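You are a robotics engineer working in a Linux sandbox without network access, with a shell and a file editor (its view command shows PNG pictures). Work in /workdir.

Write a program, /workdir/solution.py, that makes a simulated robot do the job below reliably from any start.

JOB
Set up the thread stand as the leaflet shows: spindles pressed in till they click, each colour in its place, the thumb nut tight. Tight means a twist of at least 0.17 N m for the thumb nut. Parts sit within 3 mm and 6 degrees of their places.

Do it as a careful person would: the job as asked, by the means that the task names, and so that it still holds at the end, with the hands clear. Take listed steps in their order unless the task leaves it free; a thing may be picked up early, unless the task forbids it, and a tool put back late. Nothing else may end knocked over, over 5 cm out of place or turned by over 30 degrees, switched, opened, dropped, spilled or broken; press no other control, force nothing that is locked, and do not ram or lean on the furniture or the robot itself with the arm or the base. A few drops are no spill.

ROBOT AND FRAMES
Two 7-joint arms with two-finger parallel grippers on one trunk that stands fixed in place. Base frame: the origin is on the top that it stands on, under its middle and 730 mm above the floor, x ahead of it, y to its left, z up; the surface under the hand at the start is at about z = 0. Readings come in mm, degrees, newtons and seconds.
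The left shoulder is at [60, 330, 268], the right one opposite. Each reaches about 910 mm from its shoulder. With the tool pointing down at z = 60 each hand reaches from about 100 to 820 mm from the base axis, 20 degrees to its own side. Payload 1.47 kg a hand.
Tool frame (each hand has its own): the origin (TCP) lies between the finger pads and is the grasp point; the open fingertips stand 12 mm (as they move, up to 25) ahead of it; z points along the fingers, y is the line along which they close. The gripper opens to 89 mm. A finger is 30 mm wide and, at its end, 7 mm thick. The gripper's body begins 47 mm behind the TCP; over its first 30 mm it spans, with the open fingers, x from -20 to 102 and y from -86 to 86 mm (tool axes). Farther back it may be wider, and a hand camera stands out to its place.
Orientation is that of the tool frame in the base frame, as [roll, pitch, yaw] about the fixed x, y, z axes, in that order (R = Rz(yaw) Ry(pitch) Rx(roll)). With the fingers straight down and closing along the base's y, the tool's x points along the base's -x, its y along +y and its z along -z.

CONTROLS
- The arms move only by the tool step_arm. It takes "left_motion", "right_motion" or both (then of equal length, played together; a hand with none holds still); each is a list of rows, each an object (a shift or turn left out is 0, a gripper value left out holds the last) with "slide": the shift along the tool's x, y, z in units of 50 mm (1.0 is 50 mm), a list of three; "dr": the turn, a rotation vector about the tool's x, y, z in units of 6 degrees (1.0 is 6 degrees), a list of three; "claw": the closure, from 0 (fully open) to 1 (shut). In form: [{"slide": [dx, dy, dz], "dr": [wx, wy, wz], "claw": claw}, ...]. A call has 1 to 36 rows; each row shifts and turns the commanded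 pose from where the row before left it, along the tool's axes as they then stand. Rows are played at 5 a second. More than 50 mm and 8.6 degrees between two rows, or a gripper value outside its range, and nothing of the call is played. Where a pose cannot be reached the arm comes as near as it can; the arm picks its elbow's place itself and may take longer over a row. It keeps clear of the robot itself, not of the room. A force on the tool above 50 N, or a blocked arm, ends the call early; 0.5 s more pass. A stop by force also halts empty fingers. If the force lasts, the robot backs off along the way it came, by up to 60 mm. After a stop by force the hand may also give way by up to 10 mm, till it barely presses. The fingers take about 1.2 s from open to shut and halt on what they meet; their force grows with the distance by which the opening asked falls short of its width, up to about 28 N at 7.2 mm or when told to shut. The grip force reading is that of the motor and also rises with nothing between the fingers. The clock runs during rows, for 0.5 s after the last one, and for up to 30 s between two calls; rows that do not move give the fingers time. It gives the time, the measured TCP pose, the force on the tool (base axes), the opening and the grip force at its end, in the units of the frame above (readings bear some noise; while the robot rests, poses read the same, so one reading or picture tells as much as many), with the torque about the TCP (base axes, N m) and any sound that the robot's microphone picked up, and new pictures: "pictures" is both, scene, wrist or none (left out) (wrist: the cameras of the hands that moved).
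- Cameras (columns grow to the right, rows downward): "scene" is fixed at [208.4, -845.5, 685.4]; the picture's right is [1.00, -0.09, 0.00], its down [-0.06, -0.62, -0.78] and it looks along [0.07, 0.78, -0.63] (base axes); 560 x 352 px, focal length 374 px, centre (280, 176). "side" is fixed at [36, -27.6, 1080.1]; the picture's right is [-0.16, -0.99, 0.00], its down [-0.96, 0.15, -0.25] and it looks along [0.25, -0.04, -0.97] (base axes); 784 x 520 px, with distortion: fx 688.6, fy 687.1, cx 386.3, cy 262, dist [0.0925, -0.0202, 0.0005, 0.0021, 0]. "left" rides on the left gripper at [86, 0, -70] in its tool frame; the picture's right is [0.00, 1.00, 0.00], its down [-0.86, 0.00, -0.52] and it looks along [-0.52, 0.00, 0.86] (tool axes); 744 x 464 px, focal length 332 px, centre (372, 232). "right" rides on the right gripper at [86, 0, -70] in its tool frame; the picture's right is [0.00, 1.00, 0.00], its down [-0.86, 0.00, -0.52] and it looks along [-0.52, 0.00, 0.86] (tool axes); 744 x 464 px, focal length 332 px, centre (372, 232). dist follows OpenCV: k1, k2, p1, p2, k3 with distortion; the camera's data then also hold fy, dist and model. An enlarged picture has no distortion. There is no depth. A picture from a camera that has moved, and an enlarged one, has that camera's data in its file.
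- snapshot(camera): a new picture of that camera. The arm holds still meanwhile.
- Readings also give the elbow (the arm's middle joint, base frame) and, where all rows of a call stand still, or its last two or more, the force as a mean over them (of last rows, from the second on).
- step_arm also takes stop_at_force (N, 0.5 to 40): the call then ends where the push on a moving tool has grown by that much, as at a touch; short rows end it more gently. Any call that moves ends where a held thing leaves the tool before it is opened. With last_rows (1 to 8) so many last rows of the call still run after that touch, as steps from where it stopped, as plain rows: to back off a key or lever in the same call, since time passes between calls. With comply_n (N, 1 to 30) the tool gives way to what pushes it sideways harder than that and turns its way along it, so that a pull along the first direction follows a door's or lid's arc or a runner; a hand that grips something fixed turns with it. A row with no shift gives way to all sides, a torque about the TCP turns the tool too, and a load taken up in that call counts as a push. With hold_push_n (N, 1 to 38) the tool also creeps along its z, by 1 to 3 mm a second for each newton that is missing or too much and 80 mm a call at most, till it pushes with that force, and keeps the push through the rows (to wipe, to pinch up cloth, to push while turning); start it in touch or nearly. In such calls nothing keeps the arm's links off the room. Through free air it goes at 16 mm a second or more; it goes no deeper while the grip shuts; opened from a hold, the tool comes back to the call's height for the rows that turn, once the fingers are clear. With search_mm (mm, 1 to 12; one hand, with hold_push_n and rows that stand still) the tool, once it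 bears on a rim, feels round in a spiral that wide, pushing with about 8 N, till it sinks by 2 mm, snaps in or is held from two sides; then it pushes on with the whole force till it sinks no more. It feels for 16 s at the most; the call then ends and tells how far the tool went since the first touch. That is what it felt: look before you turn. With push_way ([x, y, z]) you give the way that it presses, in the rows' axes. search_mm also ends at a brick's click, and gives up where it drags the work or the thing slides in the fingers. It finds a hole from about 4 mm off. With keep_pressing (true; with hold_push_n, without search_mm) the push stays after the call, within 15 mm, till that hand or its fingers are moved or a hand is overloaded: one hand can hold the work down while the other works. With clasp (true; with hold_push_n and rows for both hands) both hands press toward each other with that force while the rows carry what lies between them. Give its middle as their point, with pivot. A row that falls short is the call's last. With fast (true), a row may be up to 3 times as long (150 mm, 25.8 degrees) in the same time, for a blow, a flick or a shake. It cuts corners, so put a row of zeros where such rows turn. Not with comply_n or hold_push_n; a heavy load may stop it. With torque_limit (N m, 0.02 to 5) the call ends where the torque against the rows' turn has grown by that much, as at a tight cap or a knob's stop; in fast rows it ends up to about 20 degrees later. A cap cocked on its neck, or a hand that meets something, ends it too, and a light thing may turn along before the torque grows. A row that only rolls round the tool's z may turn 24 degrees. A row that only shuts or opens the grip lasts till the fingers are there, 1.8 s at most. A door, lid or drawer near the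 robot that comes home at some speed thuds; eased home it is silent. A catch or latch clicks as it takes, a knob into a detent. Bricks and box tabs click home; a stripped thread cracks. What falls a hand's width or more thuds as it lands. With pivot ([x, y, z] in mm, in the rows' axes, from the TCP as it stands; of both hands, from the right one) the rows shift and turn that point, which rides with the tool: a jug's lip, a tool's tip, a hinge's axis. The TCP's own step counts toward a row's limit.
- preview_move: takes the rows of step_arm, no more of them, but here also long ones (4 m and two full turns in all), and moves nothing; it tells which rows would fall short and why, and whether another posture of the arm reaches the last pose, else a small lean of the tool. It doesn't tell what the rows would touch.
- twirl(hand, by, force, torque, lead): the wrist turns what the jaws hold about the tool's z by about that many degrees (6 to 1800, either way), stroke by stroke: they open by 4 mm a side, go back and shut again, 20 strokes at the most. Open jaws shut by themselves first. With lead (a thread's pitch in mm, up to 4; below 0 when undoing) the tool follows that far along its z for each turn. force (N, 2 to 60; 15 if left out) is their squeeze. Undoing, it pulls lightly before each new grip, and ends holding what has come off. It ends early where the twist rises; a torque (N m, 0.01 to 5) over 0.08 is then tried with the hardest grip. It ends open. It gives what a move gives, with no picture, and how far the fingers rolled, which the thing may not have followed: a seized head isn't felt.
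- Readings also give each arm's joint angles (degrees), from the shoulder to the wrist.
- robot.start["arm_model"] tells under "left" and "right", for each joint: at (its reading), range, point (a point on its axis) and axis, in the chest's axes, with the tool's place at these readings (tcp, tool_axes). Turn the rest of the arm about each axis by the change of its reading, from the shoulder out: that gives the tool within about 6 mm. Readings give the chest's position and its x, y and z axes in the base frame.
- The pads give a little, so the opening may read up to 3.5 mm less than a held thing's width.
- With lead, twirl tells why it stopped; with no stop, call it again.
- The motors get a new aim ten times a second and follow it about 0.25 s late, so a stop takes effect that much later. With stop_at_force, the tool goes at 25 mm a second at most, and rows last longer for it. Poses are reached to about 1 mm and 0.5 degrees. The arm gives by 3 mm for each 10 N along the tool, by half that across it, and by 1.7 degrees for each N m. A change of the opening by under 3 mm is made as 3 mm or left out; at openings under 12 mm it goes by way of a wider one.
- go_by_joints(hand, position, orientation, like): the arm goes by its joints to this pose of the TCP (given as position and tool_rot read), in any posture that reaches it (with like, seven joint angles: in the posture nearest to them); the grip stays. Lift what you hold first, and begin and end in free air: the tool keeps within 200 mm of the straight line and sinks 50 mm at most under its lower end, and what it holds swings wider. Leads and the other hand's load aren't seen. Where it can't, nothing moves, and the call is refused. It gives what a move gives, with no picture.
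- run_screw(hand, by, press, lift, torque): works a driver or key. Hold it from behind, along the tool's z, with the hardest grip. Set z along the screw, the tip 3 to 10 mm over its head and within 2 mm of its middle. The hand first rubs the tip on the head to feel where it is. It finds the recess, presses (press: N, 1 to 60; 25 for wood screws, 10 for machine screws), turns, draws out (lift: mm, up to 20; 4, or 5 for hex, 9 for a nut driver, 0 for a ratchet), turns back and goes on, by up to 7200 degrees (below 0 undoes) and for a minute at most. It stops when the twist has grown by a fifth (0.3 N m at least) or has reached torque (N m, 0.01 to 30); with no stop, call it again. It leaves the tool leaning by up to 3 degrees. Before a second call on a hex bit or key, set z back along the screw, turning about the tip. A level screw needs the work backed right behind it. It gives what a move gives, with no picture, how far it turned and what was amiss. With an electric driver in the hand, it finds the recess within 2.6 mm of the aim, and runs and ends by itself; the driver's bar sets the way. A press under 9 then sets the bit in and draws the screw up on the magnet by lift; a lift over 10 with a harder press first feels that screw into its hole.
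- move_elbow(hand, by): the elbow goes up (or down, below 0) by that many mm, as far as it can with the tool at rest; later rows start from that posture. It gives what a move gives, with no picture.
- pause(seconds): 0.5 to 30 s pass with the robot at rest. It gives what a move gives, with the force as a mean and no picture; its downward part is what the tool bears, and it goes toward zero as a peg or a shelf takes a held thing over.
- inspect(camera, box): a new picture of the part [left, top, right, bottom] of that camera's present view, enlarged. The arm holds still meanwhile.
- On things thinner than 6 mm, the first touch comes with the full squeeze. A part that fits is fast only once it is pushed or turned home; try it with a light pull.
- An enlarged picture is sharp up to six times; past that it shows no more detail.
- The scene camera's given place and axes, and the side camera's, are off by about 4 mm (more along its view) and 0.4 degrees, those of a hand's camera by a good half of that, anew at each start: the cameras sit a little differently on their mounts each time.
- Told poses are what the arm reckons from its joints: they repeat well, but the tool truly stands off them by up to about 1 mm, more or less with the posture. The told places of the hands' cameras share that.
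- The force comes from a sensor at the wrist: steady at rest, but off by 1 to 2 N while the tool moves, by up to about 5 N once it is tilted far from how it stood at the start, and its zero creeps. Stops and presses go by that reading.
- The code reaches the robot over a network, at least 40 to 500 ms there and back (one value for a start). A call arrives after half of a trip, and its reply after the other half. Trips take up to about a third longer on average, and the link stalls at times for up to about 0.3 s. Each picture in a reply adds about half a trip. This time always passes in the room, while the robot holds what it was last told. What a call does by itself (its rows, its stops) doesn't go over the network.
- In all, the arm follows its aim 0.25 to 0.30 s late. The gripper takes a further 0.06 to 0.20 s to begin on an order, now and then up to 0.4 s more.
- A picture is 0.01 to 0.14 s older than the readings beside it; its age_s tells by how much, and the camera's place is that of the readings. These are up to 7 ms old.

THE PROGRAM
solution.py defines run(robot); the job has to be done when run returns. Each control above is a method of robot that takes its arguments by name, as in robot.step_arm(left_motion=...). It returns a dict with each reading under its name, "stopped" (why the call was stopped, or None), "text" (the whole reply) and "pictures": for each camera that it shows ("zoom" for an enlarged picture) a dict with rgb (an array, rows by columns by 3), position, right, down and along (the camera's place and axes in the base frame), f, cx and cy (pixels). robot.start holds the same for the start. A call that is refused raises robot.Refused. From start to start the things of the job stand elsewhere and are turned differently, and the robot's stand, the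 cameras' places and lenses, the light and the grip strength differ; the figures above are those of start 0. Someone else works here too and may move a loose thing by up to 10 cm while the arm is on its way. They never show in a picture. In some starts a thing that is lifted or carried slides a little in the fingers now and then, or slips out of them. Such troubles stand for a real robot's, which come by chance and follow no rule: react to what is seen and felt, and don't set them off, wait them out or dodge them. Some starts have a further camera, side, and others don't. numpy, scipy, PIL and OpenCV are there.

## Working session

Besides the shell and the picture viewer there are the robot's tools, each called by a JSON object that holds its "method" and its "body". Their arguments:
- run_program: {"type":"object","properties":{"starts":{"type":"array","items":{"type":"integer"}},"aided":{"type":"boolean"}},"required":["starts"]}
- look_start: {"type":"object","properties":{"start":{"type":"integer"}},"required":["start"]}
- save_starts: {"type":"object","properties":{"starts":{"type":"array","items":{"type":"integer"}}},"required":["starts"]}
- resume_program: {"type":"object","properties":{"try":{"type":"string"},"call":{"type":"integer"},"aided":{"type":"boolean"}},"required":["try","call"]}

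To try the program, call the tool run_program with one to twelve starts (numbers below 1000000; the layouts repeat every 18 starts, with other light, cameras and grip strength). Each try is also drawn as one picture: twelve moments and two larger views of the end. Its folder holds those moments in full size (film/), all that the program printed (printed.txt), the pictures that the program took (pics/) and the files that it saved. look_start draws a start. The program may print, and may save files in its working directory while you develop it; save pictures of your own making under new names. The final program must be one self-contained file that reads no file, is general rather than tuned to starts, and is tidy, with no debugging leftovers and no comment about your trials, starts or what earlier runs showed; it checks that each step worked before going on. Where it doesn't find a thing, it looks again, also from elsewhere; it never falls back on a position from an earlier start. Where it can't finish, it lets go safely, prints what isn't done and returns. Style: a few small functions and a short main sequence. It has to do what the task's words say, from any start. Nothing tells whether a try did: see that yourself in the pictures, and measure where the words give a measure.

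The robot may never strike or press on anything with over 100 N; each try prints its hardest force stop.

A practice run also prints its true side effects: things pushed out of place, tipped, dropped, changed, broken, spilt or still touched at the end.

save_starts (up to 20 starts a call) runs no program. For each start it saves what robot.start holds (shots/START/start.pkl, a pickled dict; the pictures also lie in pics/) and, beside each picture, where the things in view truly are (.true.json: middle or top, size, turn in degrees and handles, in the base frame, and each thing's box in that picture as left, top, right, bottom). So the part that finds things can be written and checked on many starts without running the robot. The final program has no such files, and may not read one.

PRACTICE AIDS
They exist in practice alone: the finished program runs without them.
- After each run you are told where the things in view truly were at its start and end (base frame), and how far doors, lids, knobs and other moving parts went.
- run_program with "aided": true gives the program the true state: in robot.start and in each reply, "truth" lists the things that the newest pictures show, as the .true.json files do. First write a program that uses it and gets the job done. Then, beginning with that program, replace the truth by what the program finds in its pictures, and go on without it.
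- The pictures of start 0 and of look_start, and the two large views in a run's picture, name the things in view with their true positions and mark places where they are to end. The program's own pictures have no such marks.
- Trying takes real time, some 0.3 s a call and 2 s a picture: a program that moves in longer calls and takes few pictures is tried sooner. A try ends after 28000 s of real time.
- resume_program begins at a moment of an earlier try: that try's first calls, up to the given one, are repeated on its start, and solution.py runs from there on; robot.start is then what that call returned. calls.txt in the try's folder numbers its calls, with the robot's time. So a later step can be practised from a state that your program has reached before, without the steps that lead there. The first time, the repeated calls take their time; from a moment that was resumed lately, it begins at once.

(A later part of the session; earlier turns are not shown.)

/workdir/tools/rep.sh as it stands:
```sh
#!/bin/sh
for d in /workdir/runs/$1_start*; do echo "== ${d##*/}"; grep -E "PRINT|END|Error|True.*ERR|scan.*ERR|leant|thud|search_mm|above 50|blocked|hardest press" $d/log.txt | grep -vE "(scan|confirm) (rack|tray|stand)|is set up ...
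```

{"method": "run_program", "body": {"starts": [61,63,71,69,47,49,50,79,81,0,70,58], "aided": true}}

```text
start 61: the program ran to its end; ended at 1106 s after 560 calls; force stops 0; side effects: none; picture: runs/019_start61/film.png
truly, at the start (base frame, mm): thread stand base middle [234.0, -90.0, 25.0], turned 134.0 degrees; cone holder middle [135.0, 131.0, 22.0], turned 122.0 degrees; red thread cone middle [271.0, -366.0, 47.0], turned -93.0 degrees; cone holder middle [174.0, 232.0, 25.0], turned -12.0 degrees; yellow thread cone middle [147.0, -276.0, 44.0], turned -172.0 degrees; cone holder middle [308.0, 101.0, 25.0], turned -18.0 degrees; blue thread cone middle [228.0, -283.0, 47.0], turned -173.0 degrees; red bobbin middle [212.0, -350.0, 14.0], turned -95.0 degrees; blue bobbin middle [154.0, -347.0, 10.0], turned 80.0 degrees; mast middle [345.0, 252.0, 107.0], turned -86.0 degrees; thread guide bar middle [370.0, -371.0, 25.0], turned -93.0 degrees; spindle middle [249.0, 261.0, 58.0], turned -86.0 degrees; spindle middle [254.0, 196.0, 58.0], turned -86.0 degrees; spindle middle [258.0, 131.0, 58.0], turned -86.0 degrees; thumb nut middle [203.0, 286.0, 19.0], turned 21.0 degrees; parts board middle [269.0, 197.0, 21.0], turned -86.0 degrees
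truly, at the end (base frame, mm): thread stand base middle [234.0, -90.0, 25.0], turned 134.0 degrees; cone holder middle [241.0, -82.0, 49.0], turned 120.0 degrees; red thread cone middle [295.0, -137.0, 71.0], turned -15.0 degrees; cone holder middle [190.0, -29.0, 49.0], turned -33.0 degrees; yellow thread cone middle [242.0, -83.0, 71.0], turned -150.0 degrees; cone holder middle [294.0, -137.0, 49.0], turned 24.0 degrees; blue thread cone middle [190.0, -28.0, 71.0], turned -122.0 degrees; red bobbin middle [294.0, -84.0, 26.0], turned 63.0 degrees; blue bobbin middle [242.0, -31.0, 26.0], turned -43.0 degrees; mast middle [204.0, -119.0, 119.0], turned -136.0 degrees; thread guide bar middle [212.0, -111.0, 204.0], turned 133.0 degrees; spindle middle [189.0, -29.0, 70.0], turned -135.0 degrees; spindle middle [241.0, -83.0, 70.0], turned -124.0 degrees; spindle middle [293.0, -137.0, 70.0], turned -100.0 degrees; thumb nut middle [204.0, -119.0, 219.0], turned -33.0 degrees; parts board middle [286.0, -367.0, 10.0], turned -93.0 degrees

start 63: the program ran to its end; ended at 1120 s after 482 calls; force stops 0; side effects: none; picture: runs/019_start63/film.png
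truly, at the start (base frame, mm): thread stand base middle [239.0, -95.0, 25.0], turned -18.0 degrees; cone holder middle [158.0, 235.0, 25.0], turned 6.0 degrees; red thread cone middle [260.0, -360.0, 47.0], turned -90.0 degrees; cone holder middle [230.0, 191.0, 25.0], turned 99.0 degrees; yellow thread cone middle [260.0, -438.0, 47.0], turned -90.0 degrees; cone holder middle [147.0, 96.0, 21.0], turned -110.0 degrees; blue thread cone middle [259.0, -235.0, 44.0], turned -111.0 degrees; red bobbin middle [152.0, -367.0, 14.0], turned -4.0 degrees; blue bobbin middle [137.0, -434.0, 6.0], turned 112.0 degrees; mast middle [361.0, 235.0, 107.0], turned -88.0 degrees; thread guide bar middle [360.0, -360.0, 25.0], turned -90.0 degrees; spindle middle [266.0, 247.0, 58.0], turned -88.0 degrees; spindle middle [268.0, 182.0, 58.0], turned -88.0 degrees; spindle middle [270.0, 117.0, 58.0], turned -88.0 degrees; thumb nut middle [326.0, 235.0, 19.0], turned 161.0 degrees; leaflet middle [530.0, -85.0, 133.0], turned -90.0 degrees
truly, at the end (base frame, mm): thread stand base middle [239.0, -95.0, 25.0], turned -18.0 degrees; red thread cone middle [166.0, -79.0, 71.0], turned -19.0 degrees; cone holder middle [165.0, -81.0, 49.0], turned 70.0 degrees; yellow thread cone middle [236.0, -104.0, 71.0], turned -4.0 degrees; cone holder middle [237.0, -104.0, 49.0], turned -164.0 degrees; blue thread cone middle [308.0, -127.0, 71.0], turned -94.0 degrees; red bobbin middle [189.0, -128.0, 26.0], turned 94.0 degrees; blue bobbin middle [261.0, -151.0, 26.0], turned 156.0 degrees; mast middle [252.0, -55.0, 119.0], turned 162.0 degrees; thread guide bar middle [248.0, -66.0, 204.0], turned -20.0 degrees; spindle middle [307.0, -128.0, 70.0], turned -120.0 degrees;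 spindle middle [236.0, -105.0, 70.0], turned -118.0 degrees; spindle middle [165.0, -81.0, 70.0], turned -111.0 degrees; thumb nut middle [252.0, -55.0, 219.0], turned 82.0 degrees; parts board middle [275.0, -360.0, 10.0], turned -90.0 degrees; parts board middle [282.0, 183.0, 21.0], turned -88.0 degrees

start 71: the program ran to its end; ended at 1043 s after 441 calls; force stops 0; side effects: none; picture: runs/019_start71/film.png
truly, at the start (base frame, mm): thread stand base middle [199.0, -28.0, 25.0], turned -173.0 degrees; cone holder middle [196.0, 125.0, 17.0], turned 19.0 degrees; red thread cone middle [252.0, -348.0, 47.0], turned -85.0 degrees; cone holder middle [293.0, 252.0, 25.0], turned -112.0 degrees; yellow thread cone middle [186.0, -384.0, 47.0], turned 2.0 degrees; cone holder middle [336.0, 148.0, 25.0], turned -136.0 degrees; blue thread cone middle [245.0, -270.0, 47.0], turned -85.0 degrees; red bobbin middle [151.0, -260.0, 14.0], turned -161.0 degrees; blue bobbin middle [298.0, -283.0, 14.0], turned 174.0 degrees; mast middle [351.0, 299.0, 107.0], turned -91.0 degrees; thread guide bar middle [351.0, -340.0, 25.0], turned -85.0 degrees; spindle middle [256.0, 316.0, 58.0], turned -91.0 degrees; spindle middle [255.0, 251.0, 58.0], turned -91.0 degrees; spindle middle [254.0, 186.0, 58.0], turned -91.0 degrees; thumb nut middle [151.0, 332.0, 19.0], turned -48.0 degrees; parts board middle [270.0, 251.0, 21.0], turned -91.0 degrees
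truly, at the end (base frame, mm): thread stand base middle [199.0, -28.0, 25.0], turned -173.0 degrees; cone holder middle [198.0, -19.0, 49.0], turned 27.0 degrees; red thread cone middle [273.0, -8.0, 71.0], turned -34.0 degrees; cone holder middle [124.0, -27.0, 49.0], turned -139.0 degrees; yellow thread cone middle [198.0, -18.0, 71.0], turned 92.0 degrees; cone holder middle [272.0, -9.0, 49.0], turned -159.0 degrees; blue thread cone middle [124.0, -26.0, 71.0], turned -66.0 degrees; red bobbin middle [230.0, 23.0, 26.0], turned -140.0 degrees; blue bobbin middle [156.0, 14.0, 26.0], turned -143.0 degrees; mast middle [204.0, -70.0, 119.0], turned -174.0 degrees; thread guide bar middle [203.0, -58.0, 204.0], turned -175.0 degrees; spindle middle [123.0, -27.0, 70.0], turned 179.0 degrees; spindle middle [198.0, -18.0, 70.0], turned -132.0 degrees; spindle middle [272.0, -9.0, 70.0], turned -119.0 degrees; thumb nut middle [204.0, -70.0, 219.0], turned -156.0 degrees; parts board middle [266.0, -347.0, 10.0], turned -85.0 degrees

start 69: the program ran to its end; ended at 950 s after 463 calls; force stops 0; side effects: none; picture: runs/019_start69/film.png
truly, at the start (base frame, mm): thread stand base middle [282.0, 14.0, 25.0], turned 179.0 degrees; cone holder middle [271.0, 236.0, 25.0], turned -30.0 degrees; red thread cone middle [337.0, -128.0, 47.0], turned 176.0 degrees; cone holder middle [462.0, 423.0, 22.0], turned -165.0 degrees; yellow thread cone middle [188.0, -303.0, 44.0], turned -6.0 degrees; cone holder middle [185.0, 411.0, 21.0], turned -124.0 degrees; blue thread cone middle [250.0, -124.0, 47.0], turned -145.0 degrees; red bobbin middle [464.0, -186.0, 6.0], turned 11.0 degrees; blue bobbin middle [346.0, -259.0, 14.0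], turned -86.0 degrees; mast middle [405.0, 390.0, 107.0], turned -90.0 degrees; thread guide bar middle [410.0, -210.0, 25.0], turned -90.0 degrees; spindle middle [310.0, 405.0, 58.0], turned -90.0 degrees; spindle middle [310.0, 340.0, 58.0], turned -90.0 degrees; spindle middle [310.0, 275.0, 58.0], turned -90.0 degrees; thumb nut middle [441.0, 258.0, 19.0], turned 108.0 degrees; leaflet middle [580.0, 65.0, 133.0], turned -90.0 degrees
truly, at the end (base frame, mm): thread stand base middle [282.0, 14.0, 25.0], turned 179.0 degrees; cone holder middle [357.0, 23.0, 49.0], turned -77.0 degrees; red thread cone middle [358.0, 24.0, 71.0], turned -174.0 degrees; cone holder middle [282.0, 25.0, 49.0], turned 126.0 degrees; yellow thread cone middle [281.0, 26.0, 71.0], turned 57.0 degrees; blue thread cone middle [208.0, 27.0, 71.0], turned -116.0 degrees; red bobbin middle [320.0, 61.0, 26.0], turned -112.0 degrees; blue bobbin middle [245.0, 62.0, 26.0], turned -62.0 degrees; mast middle [281.0, -28.0, 119.0], turned 179.0 degrees; thread guide bar middle [281.0, -16.0, 204.0], turned 176.0 degrees; spindle middle [207.0, 26.0, 70.0], turned -170.0 degrees; spindle middle [282.0, 24.0, 70.0], turned -149.0 degrees; spindle middle [357.0, 23.0, 70.0], turned -120.0 degrees; thumb nut middle [281.0, -28.0, 219.0], turned 22.0 degrees; parts board middle [325.0, 340.0, 21.0], turned -90.0 degrees

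start 47: the program ran to its end; ended at 853 s after 420 calls; force stops 0; side effects: none; picture: runs/019_start47/film.png
truly, at the start (base frame, mm): thread stand base middle [307.0, -67.0, 25.0], turned 141.0 degrees; cone holder middle [228.0, 250.0, 25.0], turned -153.0 degrees; red thread cone middle [312.0, -415.0, 47.0], turned 19.0 degrees; cone holder middle [450.0, 180.0, 25.0], turned -34.0 degrees; yellow thread cone middle [198.0, -425.0, 44.0], turned -159.0 degrees; cone holder middle [367.0, 246.0, 25.0], turned 150.0 degrees; blue thread cone middle [340.0, -279.0, 47.0], turned -61.0 degrees; red bobbin middle [246.0, -272.0, 14.0], turned -89.0 degrees; blue bobbin middle [340.0, -356.0, 14.0], turned 180.0 degrees; mast middle [418.0, 257.0, 107.0], turned -96.0 degrees; thread guide bar middle [424.0, -382.0, 25.0], turned -91.0 degrees; spindle middle [325.0, 281.0, 58.0], turned -96.0 degrees; spindle middle [318.0, 217.0, 58.0], turned -96.0 degrees; spindle middle [311.0, 152.0, 58.0], turned -96.0 degrees; thumb nut middle [371.0, 129.0, 19.0], turned -79.0 degrees; leaflet middle [580.0, -85.0, 133.0], turned -90.0 degrees
truly, at the end (base frame, mm): thread stand base middle [307.0, -67.0, 25.0], turned 141.0 degrees; cone holder middle [256.0, -12.0, 49.0], turned -175.0 degrees; red thread cone middle [373.0, -106.0, 71.0], turned 67.0 degrees; cone holder middle [372.0, -106.0, 49.0], turned -67.0 degrees; yellow thread cone middle [315.0, -59.0, 71.0], turned -76.0 degrees; cone holder middle [314.0, -60.0, 49.0], turned 102.0 degrees; blue thread cone middle [256.0, -11.0, 71.0], turned -15.0 degrees; red bobbin middle [366.0, -54.0, 26.0], turned -102.0 degrees; blue bobbin middle [308.0, -7.0, 26.0], turned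 161.0 degrees; mast middle [281.0, -100.0, 119.0], turned -131.0 degrees; thread guide bar middle [289.0, -92.0, 204.0], turned 139.0 degrees; spindle middle [255.0, -12.0, 70.0], turned -152.0 degrees; spindle middle [314.0, -59.0, 70.0], turned -120.0 degrees; spindle middle [372.0, -107.0, 70.0], turned -111.0 degrees; thumb nut middle [281.0, -100.0, 219.0], turned -124.0 degrees; parts board middle [340.0, -380.0, 10.0], turned -91.0 degrees

start 49: the program ran to its end; ended at 955 s after 423 calls; force stops 0; side effects: none; picture: runs/019_start49/film.png
truly, at the start (base frame, mm): thread stand base middle [313.0, 26.0, 25.0], turned 176.0 degrees; cone holder middle [194.0, 313.0, 25.0], turned 133.0 degrees; red thread cone middle [280.0, -188.0, 47.0], turned -113.0 degrees; cone holder middle [241.0, 210.0, 25.0], turned 72.0 degrees; yellow thread cone middle [251.0, -290.0, 47.0], turned -71.0 degrees; cone holder middle [393.0, 226.0, 25.0], turned 22.0 degrees; blue thread cone middle [205.0, -213.0, 47.0], turned -13.0 degrees; red bobbin middle [341.0, -151.0, 14.0], turned 74.0 degrees; blue bobbin middle [213.0, -359.0, 14.0], turned 129.0 degrees; mast middle [359.0, 368.0, 107.0], turned -84.0 degrees; thread guide bar middle [410.0, -260.0, 25.0], turned -90.0 degrees; spindle middle [263.0, 373.0, 58.0], turned -84.0 degrees; spindle middle [269.0, 309.0, 58.0], turned -84.0 degrees; spindle middle [276.0, 244.0, 58.0], turned -84.0 degrees; thumb nut middle [394.0, 144.0, 11.0], turned -160.0 degrees; leaflet middle [567.0, 83.0, 133.0], turned -93.0 degrees
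truly, at the end (base frame, mm): thread stand base middle [313.0, 26.0, 25.0], turned 176.0 degrees; cone holder middle [239.0, 40.0, 49.0], turned 55.0 degrees; red thread cone middle [390.0, 32.0, 71.0], turned -98.0 degrees; cone holder middle [389.0, 32.0, 49.0], turned 61.0 degrees; yellow thread cone middle [314.0, 37.0, 71.0], turned 69.0 degrees; cone holder middle [314.0, 36.0, 49.0], turned -11.0 degrees; blue thread cone middle [239.0, 41.0, 71.0], turned 19.0 degrees; red bobbin middle [354.0, 70.0, 26.0], turned 76.0 degrees; blue bobbin middle [278.0, 75.0, 26.0], turned -159.0 degrees; mast middle [310.0, -16.0, 119.0], turned 175.0 degrees; thread guide bar middle [312.0, -5.0, 204.0], turned 173.0 degrees; spindle middle [239.0, 40.0, 70.0], turned -168.0 degrees; spindle middle [313.0, 36.0, 70.0], turned -118.0 degrees; spindle middle [388.0, 31.0, 70.0], turned -98.0 degrees; thumb nut middle [310.0, -16.0, 219.0], turned 159.0 degrees; parts board middle [284.0, 310.0, 21.0], turned -84.0 degrees

start 50: the program ran to its end; ended at 1155 s after 508 calls; force stops 0; side effects: none; picture: runs/019_start50/film.png
truly, at the start (base frame, mm): thread stand base middle [230.0, -69.0, 25.0], turned -156.0 degrees; cone holder middle [377.0, 99.0, 22.0], turned 15.0 degrees; red thread cone middle [310.0, -360.0, 47.0], turned -90.0 degrees; cone holder middle [227.0, 122.0, 25.0], turned 134.0 degrees; yellow thread cone middle [218.0, -384.0, 47.0], turned 179.0 degrees; cone holder middle [306.0, 275.0, 25.0], turned 7.0 degrees; blue thread cone middle [310.0, -282.0, 47.0], turned -90.0 degrees; red bobbin middle [250.0, -322.0, 14.0], turned 81.0 degrees; blue bobbin middle [189.0, -333.0, 6.0], turned -103.0 degrees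; mast middle [368.0, 269.0, 107.0], turned -76.0 degrees; thread guide bar middle [410.0, -360.0, 25.0], turned -90.0 degrees; spindle middle [272.0, 260.0, 58.0], turned -76.0 degrees; spindle middle [288.0, 197.0, 58.0], turned -76.0 degrees; spindle middle [304.0, 134.0, 58.0], turned -76.0 degrees; thumb nut middle [214.0, 176.0, 19.0], turned -49.0 degrees; leaflet middle [580.0, -75.0, 133.0], turned -89.0 degrees
truly, at the end (base frame, mm): thread stand base middle [230.0, -69.0, 25.0], turned -156.0 degrees; cone holder middle [226.0, -59.0, 49.0], turned -38.0 degrees; red thread cone middle [295.0, -29.0, 71.0], turned -30.0 degrees; cone holder middle [295.0, -30.0, 49.0], turned 140.0 degrees; yellow thread cone middle [226.0, -59.0, 71.0], turned -92.0 degrees; cone holder middle [157.0, -90.0, 49.0], turned -92.0 degrees; blue thread cone middle [157.0, -89.0, 71.0], turned -38.0 degrees; red bobbin middle [245.0, -11.0, 26.0], turned -27.0 degrees; blue bobbin middle [177.0, -42.0, 26.0], turned -44.0 degrees; mast middle [247.0, -108.0, 119.0], turned -157.0 degrees; thread guide bar middle [242.0, -97.0, 204.0], turned -158.0 degrees; spindle middle [157.0, -90.0, 70.0], turned -129.0 degrees; spindle middle [226.0, -60.0, 70.0], turned -132.0 degrees; spindle middle [294.0, -30.0, 70.0], turned -98.0 degrees; thumb nut middle [247.0, -107.0, 219.0], turned -99.0 degrees; parts board middle [325.0, -360.0, 10.0], turned -90.0 degrees

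start 79: the program ran to its end; ended at 1047 s after 517 calls; force stops 0; side effects: none; picture: runs/019_start79/film.png
truly, at the start (base frame, mm): thread stand base middle [234.0, -90.0, 25.0], turned 134.0 degrees; cone holder middle [135.0, 131.0, 22.0], turned 122.0 degrees; red thread cone middle [271.0, -366.0, 47.0], turned -93.0 degrees; cone holder middle [174.0, 232.0, 25.0], turned -12.0 degrees; yellow thread cone middle [147.0, -276.0, 44.0], turned -172.0 degrees; cone holder middle [308.0, 101.0, 25.0], turned -18.0 degrees; blue thread cone middle [228.0, -283.0, 47.0], turned -173.0 degrees; red bobbin middle [212.0, -350.0, 14.0], turned -95.0 degrees; blue bobbin middle [154.0, -347.0, 10.0], turned 80.0 degrees; mast middle [345.0, 252.0, 107.0], turned -86.0 degrees; thread guide bar middle [370.0, -371.0, 25.0], turned -93.0 degrees; spindle middle [249.0, 261.0, 58.0], turned -86.0 degrees; spindle middle [254.0, 196.0, 58.0], turned -86.0 degrees; spindle middle [258.0, 131.0, 58.0], turned -86.0 degrees; thumb nut middle [203.0, 286.0, 19.0], turned 21.0 degrees; parts board middle [269.0, 197.0, 21.0], turned -86.0 degrees
truly, at the end (base frame, mm): thread stand base middle [234.0, -90.0, 25.0], turned 134.0 degrees; cone holder middle [242.0, -82.0, 49.0], turned 120.0 degrees; red thread cone middle [294.0, -136.0, 71.0], turned -38.0 degrees; yellow thread cone middle [241.0, -81.0, 71.0], turned -150.0 degrees; cone holder middle [294.0, -136.0, 49.0], turned 178.0 degrees; blue thread cone middle [189.0, -29.0, 71.0], turned -128.0 degrees; red bobbin middle [294.0, -84.0, 26.0], turned 75.0 degrees; blue bobbin middle [242.0, -30.0, 26.0], turned -34.0 degrees; mast middle [204.0, -119.0, 119.0], turned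 -137.0 degrees; thread guide bar middle [212.0, -111.0, 204.0], turned 132.0 degrees; spindle middle [189.0, -29.0, 70.0], turned -47.0 degrees; spindle middle [241.0, -83.0, 70.0], turned -112.0 degrees; spindle middle [293.0, -137.0, 70.0], turned -100.0 degrees; thumb nut middle [204.0, -119.0, 219.0], turned -70.0 degrees; parts board middle [286.0, -367.0, 10.0], turned -93.0 degrees; parts board middle [269.0, 197.0, 21.0], turned -86.0 degrees

start 81: the program ran to its end; ended at 1054 s after 477 calls; force stops 0; side effects: none; picture: runs/019_start81/film.png
truly, at the start (base frame, mm): thread stand base middle [239.0, -95.0, 25.0], turned -18.0 degrees; cone holder middle [158.0, 235.0, 25.0], turned 6.0 degrees; red thread cone middle [260.0, -360.0, 47.0], turned -90.0 degrees; cone holder middle [230.0, 191.0, 25.0], turned 99.0 degrees; yellow thread cone middle [260.0, -438.0, 47.0], turned -90.0 degrees; cone holder middle [147.0, 96.0, 21.0], turned -110.0 degrees; blue thread cone middle [259.0, -235.0, 44.0], turned -111.0 degrees; red bobbin middle [152.0, -367.0, 14.0], turned -4.0 degrees; blue bobbin middle [137.0, -434.0, 6.0], turned 112.0 degrees; mast middle [361.0, 235.0, 107.0], turned -88.0 degrees; thread guide bar middle [360.0, -360.0, 25.0], turned -90.0 degrees; spindle middle [266.0, 247.0, 58.0], turned -88.0 degrees; spindle middle [268.0, 182.0, 58.0], turned -88.0 degrees; spindle middle [270.0, 117.0, 58.0], turned -88.0 degrees; thumb nut middle [326.0, 235.0, 19.0], turned 161.0 degrees; leaflet middle [530.0, -85.0, 133.0], turned -90.0 degrees
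truly, at the end (base frame, mm): thread stand base middle [239.0, -95.0, 25.0], turned -18.0 degrees; cone holder middle [308.0, -128.0, 49.0], turned -11.0 degrees; red thread cone middle [166.0, -81.0, 71.0], turned 25.0 degrees; cone holder middle [165.0, -81.0, 49.0], turned 68.0 degrees; yellow thread cone middle [237.0, -104.0, 71.0], turned -9.0 degrees; cone holder middle [237.0, -104.0, 49.0], turned -126.0 degrees; blue thread cone middle [309.0, -128.0, 71.0], turned -99.0 degrees; red bobbin middle [189.0, -128.0, 26.0], turned 90.0 degrees; blue bobbin middle [261.0, -151.0, 26.0], turned 152.0 degrees; mast middle [252.0, -55.0, 119.0], turned -110.0 degrees; thread guide bar middle [248.0, -66.0, 204.0], turned -20.0 degrees; spindle middle [307.0, -128.0, 70.0], turned -107.0 degrees; spindle middle [236.0, -105.0, 70.0], turned -123.0 degrees; spindle middle [165.0, -81.0, 70.0], turned -118.0 degrees; thumb nut middle [252.0, -55.0, 219.0], turned 91.0 degrees; parts board middle [275.0, -360.0, 10.0], turned -90.0 degrees

start 0: the program ran to its end; ended at 962 s after 504 calls; force stops 0; side effects: stand mast is still touched; picture: runs/019_start0/film.png
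truly, at the start (base frame, mm): thread stand base middle [315.0, -98.0, 25.0], turned 9.0 degrees; cone holder middle [374.0, 68.0, 21.0], turned -92.0 degrees; red thread cone middle [321.0, -353.0, 47.0], turned 18.0 degrees; cone holder middle [424.0, 161.0, 25.0], turned 49.0 degrees; yellow thread cone middle [307.0, -447.0, 47.0], turned -84.0 degrees; cone holder middle [247.0, 234.0, 25.0], turned -112.0 degrees; blue thread cone middle [189.0, -266.0, 45.0], turned -175.0 degrees; red bobbin middle [188.0, -436.0, 11.0], turned 166.0 degrees; blue bobbin middle [278.0, -280.0, 14.0], turned 57.0 degrees; mast middle [405.0, 240.0, 107.0], turned -90.0 degrees; thread guide bar middle [397.0, -359.0, 25.0], turned -84.0 degrees; spindle middle [310.0, 255.0, 58.0], turned -90.0 degrees; spindle middle [310.0, 190.0, 58.0], turned -90.0 degrees; spindle middle [310.0, 125.0, 58.0], turned -90.0 degrees; thumb nut middle [362.0, 287.0, 19.0], turned -64.0 degrees; leaflet middle [577.0, -63.0, 133.0], turned -91.0 degrees
truly, at the end (base frame, mm): thread stand base middle [315.0, -98.0, 25.0], turned 9.0 degrees; cone holder middle [316.0, -108.0, 49.0], turned -105.0 degrees; red thread cone middle [243.0, -119.0, 71.0], turned 119.0 degrees; cone holder middle [243.0, -119.0, 49.0], turned 16.0 degrees; yellow thread cone middle [317.0, -108.0, 71.0], turned -20.0 degrees; cone holder middle [391.0, -97.0, 49.0], turned -126.0 degrees; blue thread cone middle [390.0, -97.0, 71.0], turned -156.0 degrees; red bobbin middle [285.0, -150.0, 26.0], turned -102.0 degrees; blue bobbin middle [359.0, -139.0, 26.0], turned -20.0 degrees; mast middle [384.0, -33.0, 194.0], turned -137.0 degrees; thread guide bar middle [397.0, -359.0, 25.0], turned -84.0 degrees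; spindle middle [391.0, -96.0, 70.0], turned -103.0 degrees; spindle middle [317.0, -108.0, 70.0], turned -110.0 degrees; spindle middle [242.0, -119.0, 70.0], turned -121.0 degrees; thumb nut middle [362.0, 287.0, 19.0], turned -64.0 degrees; leaflet middle [577.0, -63.0, 133.0], turned -91.0 degrees

start 70: the program ran to its end; ended at 1025 s after 516 calls; force stops 2, the hardest at 71 N; side effects: none; picture: runs/019_start70/film.png
truly, at the start (base frame, mm): thread stand base middle [267.0, 6.0, 25.0], turned 27.0 degrees; cone holder middle [399.0, 237.0, 25.0], turned 177.0 degrees; red thread cone middle [350.0, -276.0, 47.0], turned -98.0 degrees; cone holder middle [235.0, 240.0, 21.0], turned -163.0 degrees; yellow thread cone middle [373.0, -360.0, 47.0], turned -94.0 degrees; cone holder middle [468.0, 170.0, 21.0], turned 26.0 degrees; blue thread cone middle [346.0, -181.0, 47.0], turned -52.0 degrees; red bobbin middle [288.0, -341.0, 14.0], turned -14.0 degrees; blue bobbin middle [232.0, -223.0, 10.0], turned 87.0 degrees; mast middle [455.0, 340.0, 107.0], turned -90.0 degrees; thread guide bar middle [449.0, -290.0, 25.0], turned -98.0 degrees; spindle middle [360.0, 355.0, 58.0], turned -90.0 degrees; spindle middle [360.0, 290.0, 58.0], turned -90.0 degrees; spindle middle [360.0, 225.0, 58.0], turned -90.0 degrees; thumb nut middle [424.0, 382.0, 19.0], turned -91.0 degrees; leaflet middle [631.0, 30.0, 133.0], turned -91.0 degrees
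truly, at the end (base frame, mm): thread stand base middle [267.0, 7.0, 25.0], turned 27.0 degrees; cone holder middle [205.0, -35.0, 49.0], turned 109.0 degrees; red thread cone middle [205.0, -35.0, 71.0], turned -34.0 degrees; cone holder middle [339.0, 32.0, 49.0], turned 168.0 degrees; yellow thread cone middle [272.0, -2.0, 71.0], turned -43.0 degrees; cone holder middle [271.0, -2.0, 49.0], turned 12.0 degrees; blue thread cone middle [339.0, 33.0, 71.0], turned -27.0 degrees; red bobbin middle [254.0, -52.0, 26.0], turned -98.0 degrees; blue bobbin middle [321.0, -19.0, 26.0], turned 134.0 degrees; mast middle [248.0, 44.0, 119.0], turned -152.0 degrees; thread guide bar middle [254.0, 34.0, 204.0], turned 28.0 degrees; spindle middle [338.0, 32.0, 70.0], turned -155.0 degrees; spindle middle [271.0, -2.0, 70.0], turned -136.0 degrees; spindle middle [204.0, -36.0, 70.0], turned -129.0 degrees; thumb nut middle [248.0, 44.0, 219.0], turned -160.0 degrees; parts board middle [375.0, 290.0, 21.0], turned -90.0 degrees

start 58: the program ran to its end; ended at 988 s after 432 calls; force stops 0; side effects: none; picture: runs/019_start58/film.png
truly, at the start (base frame, mm): thread stand base middle [196.0, 25.0, 25.0], turned -117.0 degrees; cone holder middle [161.0, 356.0, 25.0], turned 23.0 degrees; red thread cone middle [260.0, -260.0, 47.0], turned -90.0 degrees; cone holder middle [395.0, 267.0, 25.0], turned 144.0 degrees; yellow thread cone middle [155.0, -367.0, 45.0], turned -2.0 degrees; cone holder middle [309.0, 332.0, 25.0], turned 167.0 degrees; blue thread cone middle [166.0, -168.0, 47.0], turned -30.0 degrees; red bobbin middle [219.0, -336.0, 14.0], turned -91.0 degrees; blue bobbin middle [266.0, -337.0, 14.0], turned 14.0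 degrees; mast middle [348.0, 346.0, 107.0], turned -87.0 degrees; thread guide bar middle [360.0, -260.0, 25.0], turned -90.0 degrees; spindle middle [253.0, 356.0, 58.0], turned -87.0 degrees; spindle middle [256.0, 291.0, 58.0], turned -87.0 degrees; spindle middle [259.0, 226.0, 58.0], turned -87.0 degrees; thumb nut middle [312.0, 212.0, 19.0], turned 9.0 degrees; parts board middle [271.0, 291.0, 21.0], turned -87.0 degrees
truly, at the end (base frame, mm): thread stand base middle [196.0, 25.0, 25.0], turned -117.0 degrees; cone holder middle [153.0, -37.0, 49.0], turned -45.0 degrees; red thread cone middle [220.0, 98.0, 71.0], turned -44.0 degrees; cone holder middle [187.0, 29.0, 49.0], turned 81.0 degrees; yellow thread cone middle [186.0, 30.0, 71.0], turned 84.0 degrees; cone holder middle [221.0, 97.0, 49.0], turned 128.0 degrees; blue thread cone middle [154.0, -36.0, 71.0], turned -10.0 degrees; red bobbin middle [170.0, 79.0, 26.0], turned 11.0 degrees; blue bobbin middle [137.0, 12.0, 26.0], turned 57.0 degrees; mast middle [233.0, 6.0, 119.0], turned -118.0 degrees; thread guide bar middle [223.0, 11.0, 204.0], turned -119.0 degrees; spindle middle [153.0, -37.0, 70.0], turned -177.0 degrees; spindle middle [187.0, 29.0, 70.0], turned -129.0 degrees; spindle middle [221.0, 96.0, 70.0], turned -102.0 degrees; thumb nut middle [233.0, 6.0, 219.0], turned -39.0 degrees; parts board middle [271.0, 291.0, 21.0], turned -87.0 degrees
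```

```bash
cd /workdir && tools/rep.sh 019 40 200
```

```text
== 019_start0
x2  207.5 the blue bobbin is not where it was.
x557.4 go_by_joints right 0 [ 321.5 -353.4 216.8] [ -5. -43. 0. 155. -0. 68. -6.] heard: thud | stopped (right hand): the held thing left the tool
x562.7 the red cone slipped out of the fingers.
x714.6 the mast slipped out of the fingers.
x9  806.1 the stand is not where it was.
x961.4 Giving up: there is no room to put the mast down. mast
x961.4 END cpu 261.14
== 019_start47
x852.6 END cpu 158.68
== 019_start49
x467.4 step_arm left 2 SEARCH [313.2 35.9 81.2] 
x954.7 END cpu 186.24
== 019_start50
x2  192.1 the red bobbin could not be reached: the fingers met something.
x4  265.9 go_by_joints was refused: it found no way there; nothing moved.
x480.7 the middle spindle has shifted in the fingers.
x514.8 step_arm left 2 SEARCH [223. -59.5 147.8] the left tool went since the first touch: [-2.4, 0.4, -1.5]
x516.4 the middle spindle did not slide home.
x519.4 the middle spindle has shifted in the fingers.
1154.4 END cpu 231.19
== 019_start58
x246.8 step_arm right 2 SEARCH [140.9 15.1 49.8] the right tool went since the first touch: [-0.1, -1.2, -13.3] | stopped in row 2 (right hand): it sank and bears again, or is held from two sides
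x987.4 END cpu 182.99
== 019_start61
x57.1 scan left cone holder [312.8 102.9 42.5] t175.1 y-180 ERR [4.8 3.3 0.6] tilt 0
x182.9 step_arm right 2 SEARCH [301.2 -77.9 50.5] the right tool went since the first touch: [-0.8, -0.2, -13.3] | stopped in row 2 (right hand): it sank and bears again, or is held from two sides
x201.8 the yellow cone is not where it was.
x271.8 the blue bobbin is not where it was left.
x408.3 the right spindle has shifted in the fingers.
x442.3 the left cone holder is not where it was.
x491.3 the middle cone holder is not where it was.
x2  501.3 the right cone holder is not where it was.
x867.5 the thumb nut is not where it was.
1106.3 END cpu 264.45
== 019_start63
x188.2 the red bobbin is not between the fingers.
x243.2 the yellow cone slipped out of the fingers.
x333.3 step_arm right 2 SEARCH [ 190.3 -124.2 50.3] the right tool went since the first touch: [-0.1, -0.1, -13.0] | stopped in row 2 (right hand): it sank and bears again, or is held from two sides
1119.9 END cpu 226.78
== 019_start69
x157.9 the blue bobbin is not where it was.
x173.7 the red bobbin is not where it was.
x198.6 the blue bobbin is not where it was.
x407.4 the right cone holder is not where it was.
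x949.7 END cpu 159.37
== 019_start70
x198.7 step_arm right 2 SEARCH [258.6 -46. 49.3] the right tool went since the first touch: [0.4, 0.6, -12.6] | stopped in row 2 (right hand): the force on the tool passed its limit at 71 N (the readi
x203.1 the red bobbin is not where it was left.
x207.3 step_arm right 1 [291.6 0.1 204.4] heard: thud
x4  333.0 go_by_joints was refused: it found no way there; nothing moved.
x350.6 the blue bobbin is not where it was left.
1024.7 END cpu 176.66
== 019_start71
1042.6 END cpu 176.25
== 019_start79
x56.4 scan left cone holder [313.3 102.9 42.1] t178.8 y-180 ERR [5.4 2.3 0.1] tilt 0
x177.6 step_arm right 2 SEARCH [300.6 -75.8 50.3] the right tool went since the first touch: [-0.3, -0.6, -13.7] | stopped in row 2 (right hand): it sank and bears again, or is held from two sides
x245.8 the blue bobbin is not where it was left.
x422.8 confirm left cone holder True [313.8 100.6 42.2] t178.5 y171 ERR [ 5.6 -1. 0.2] tilt 0
x442.7 the left cone holder is not where it was left.
1047.1 END cpu 238.10
== 019_start81
x188.2 the yellow cone slipped out of the fingers.
x2  492.5 the left hand has no free way to [140. 92. 91.].
x646.4 the red cone slipped out of the fingers.
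x677.0 the red cone has shifted in the fingers.
1054.4 END cpu 274.31
```

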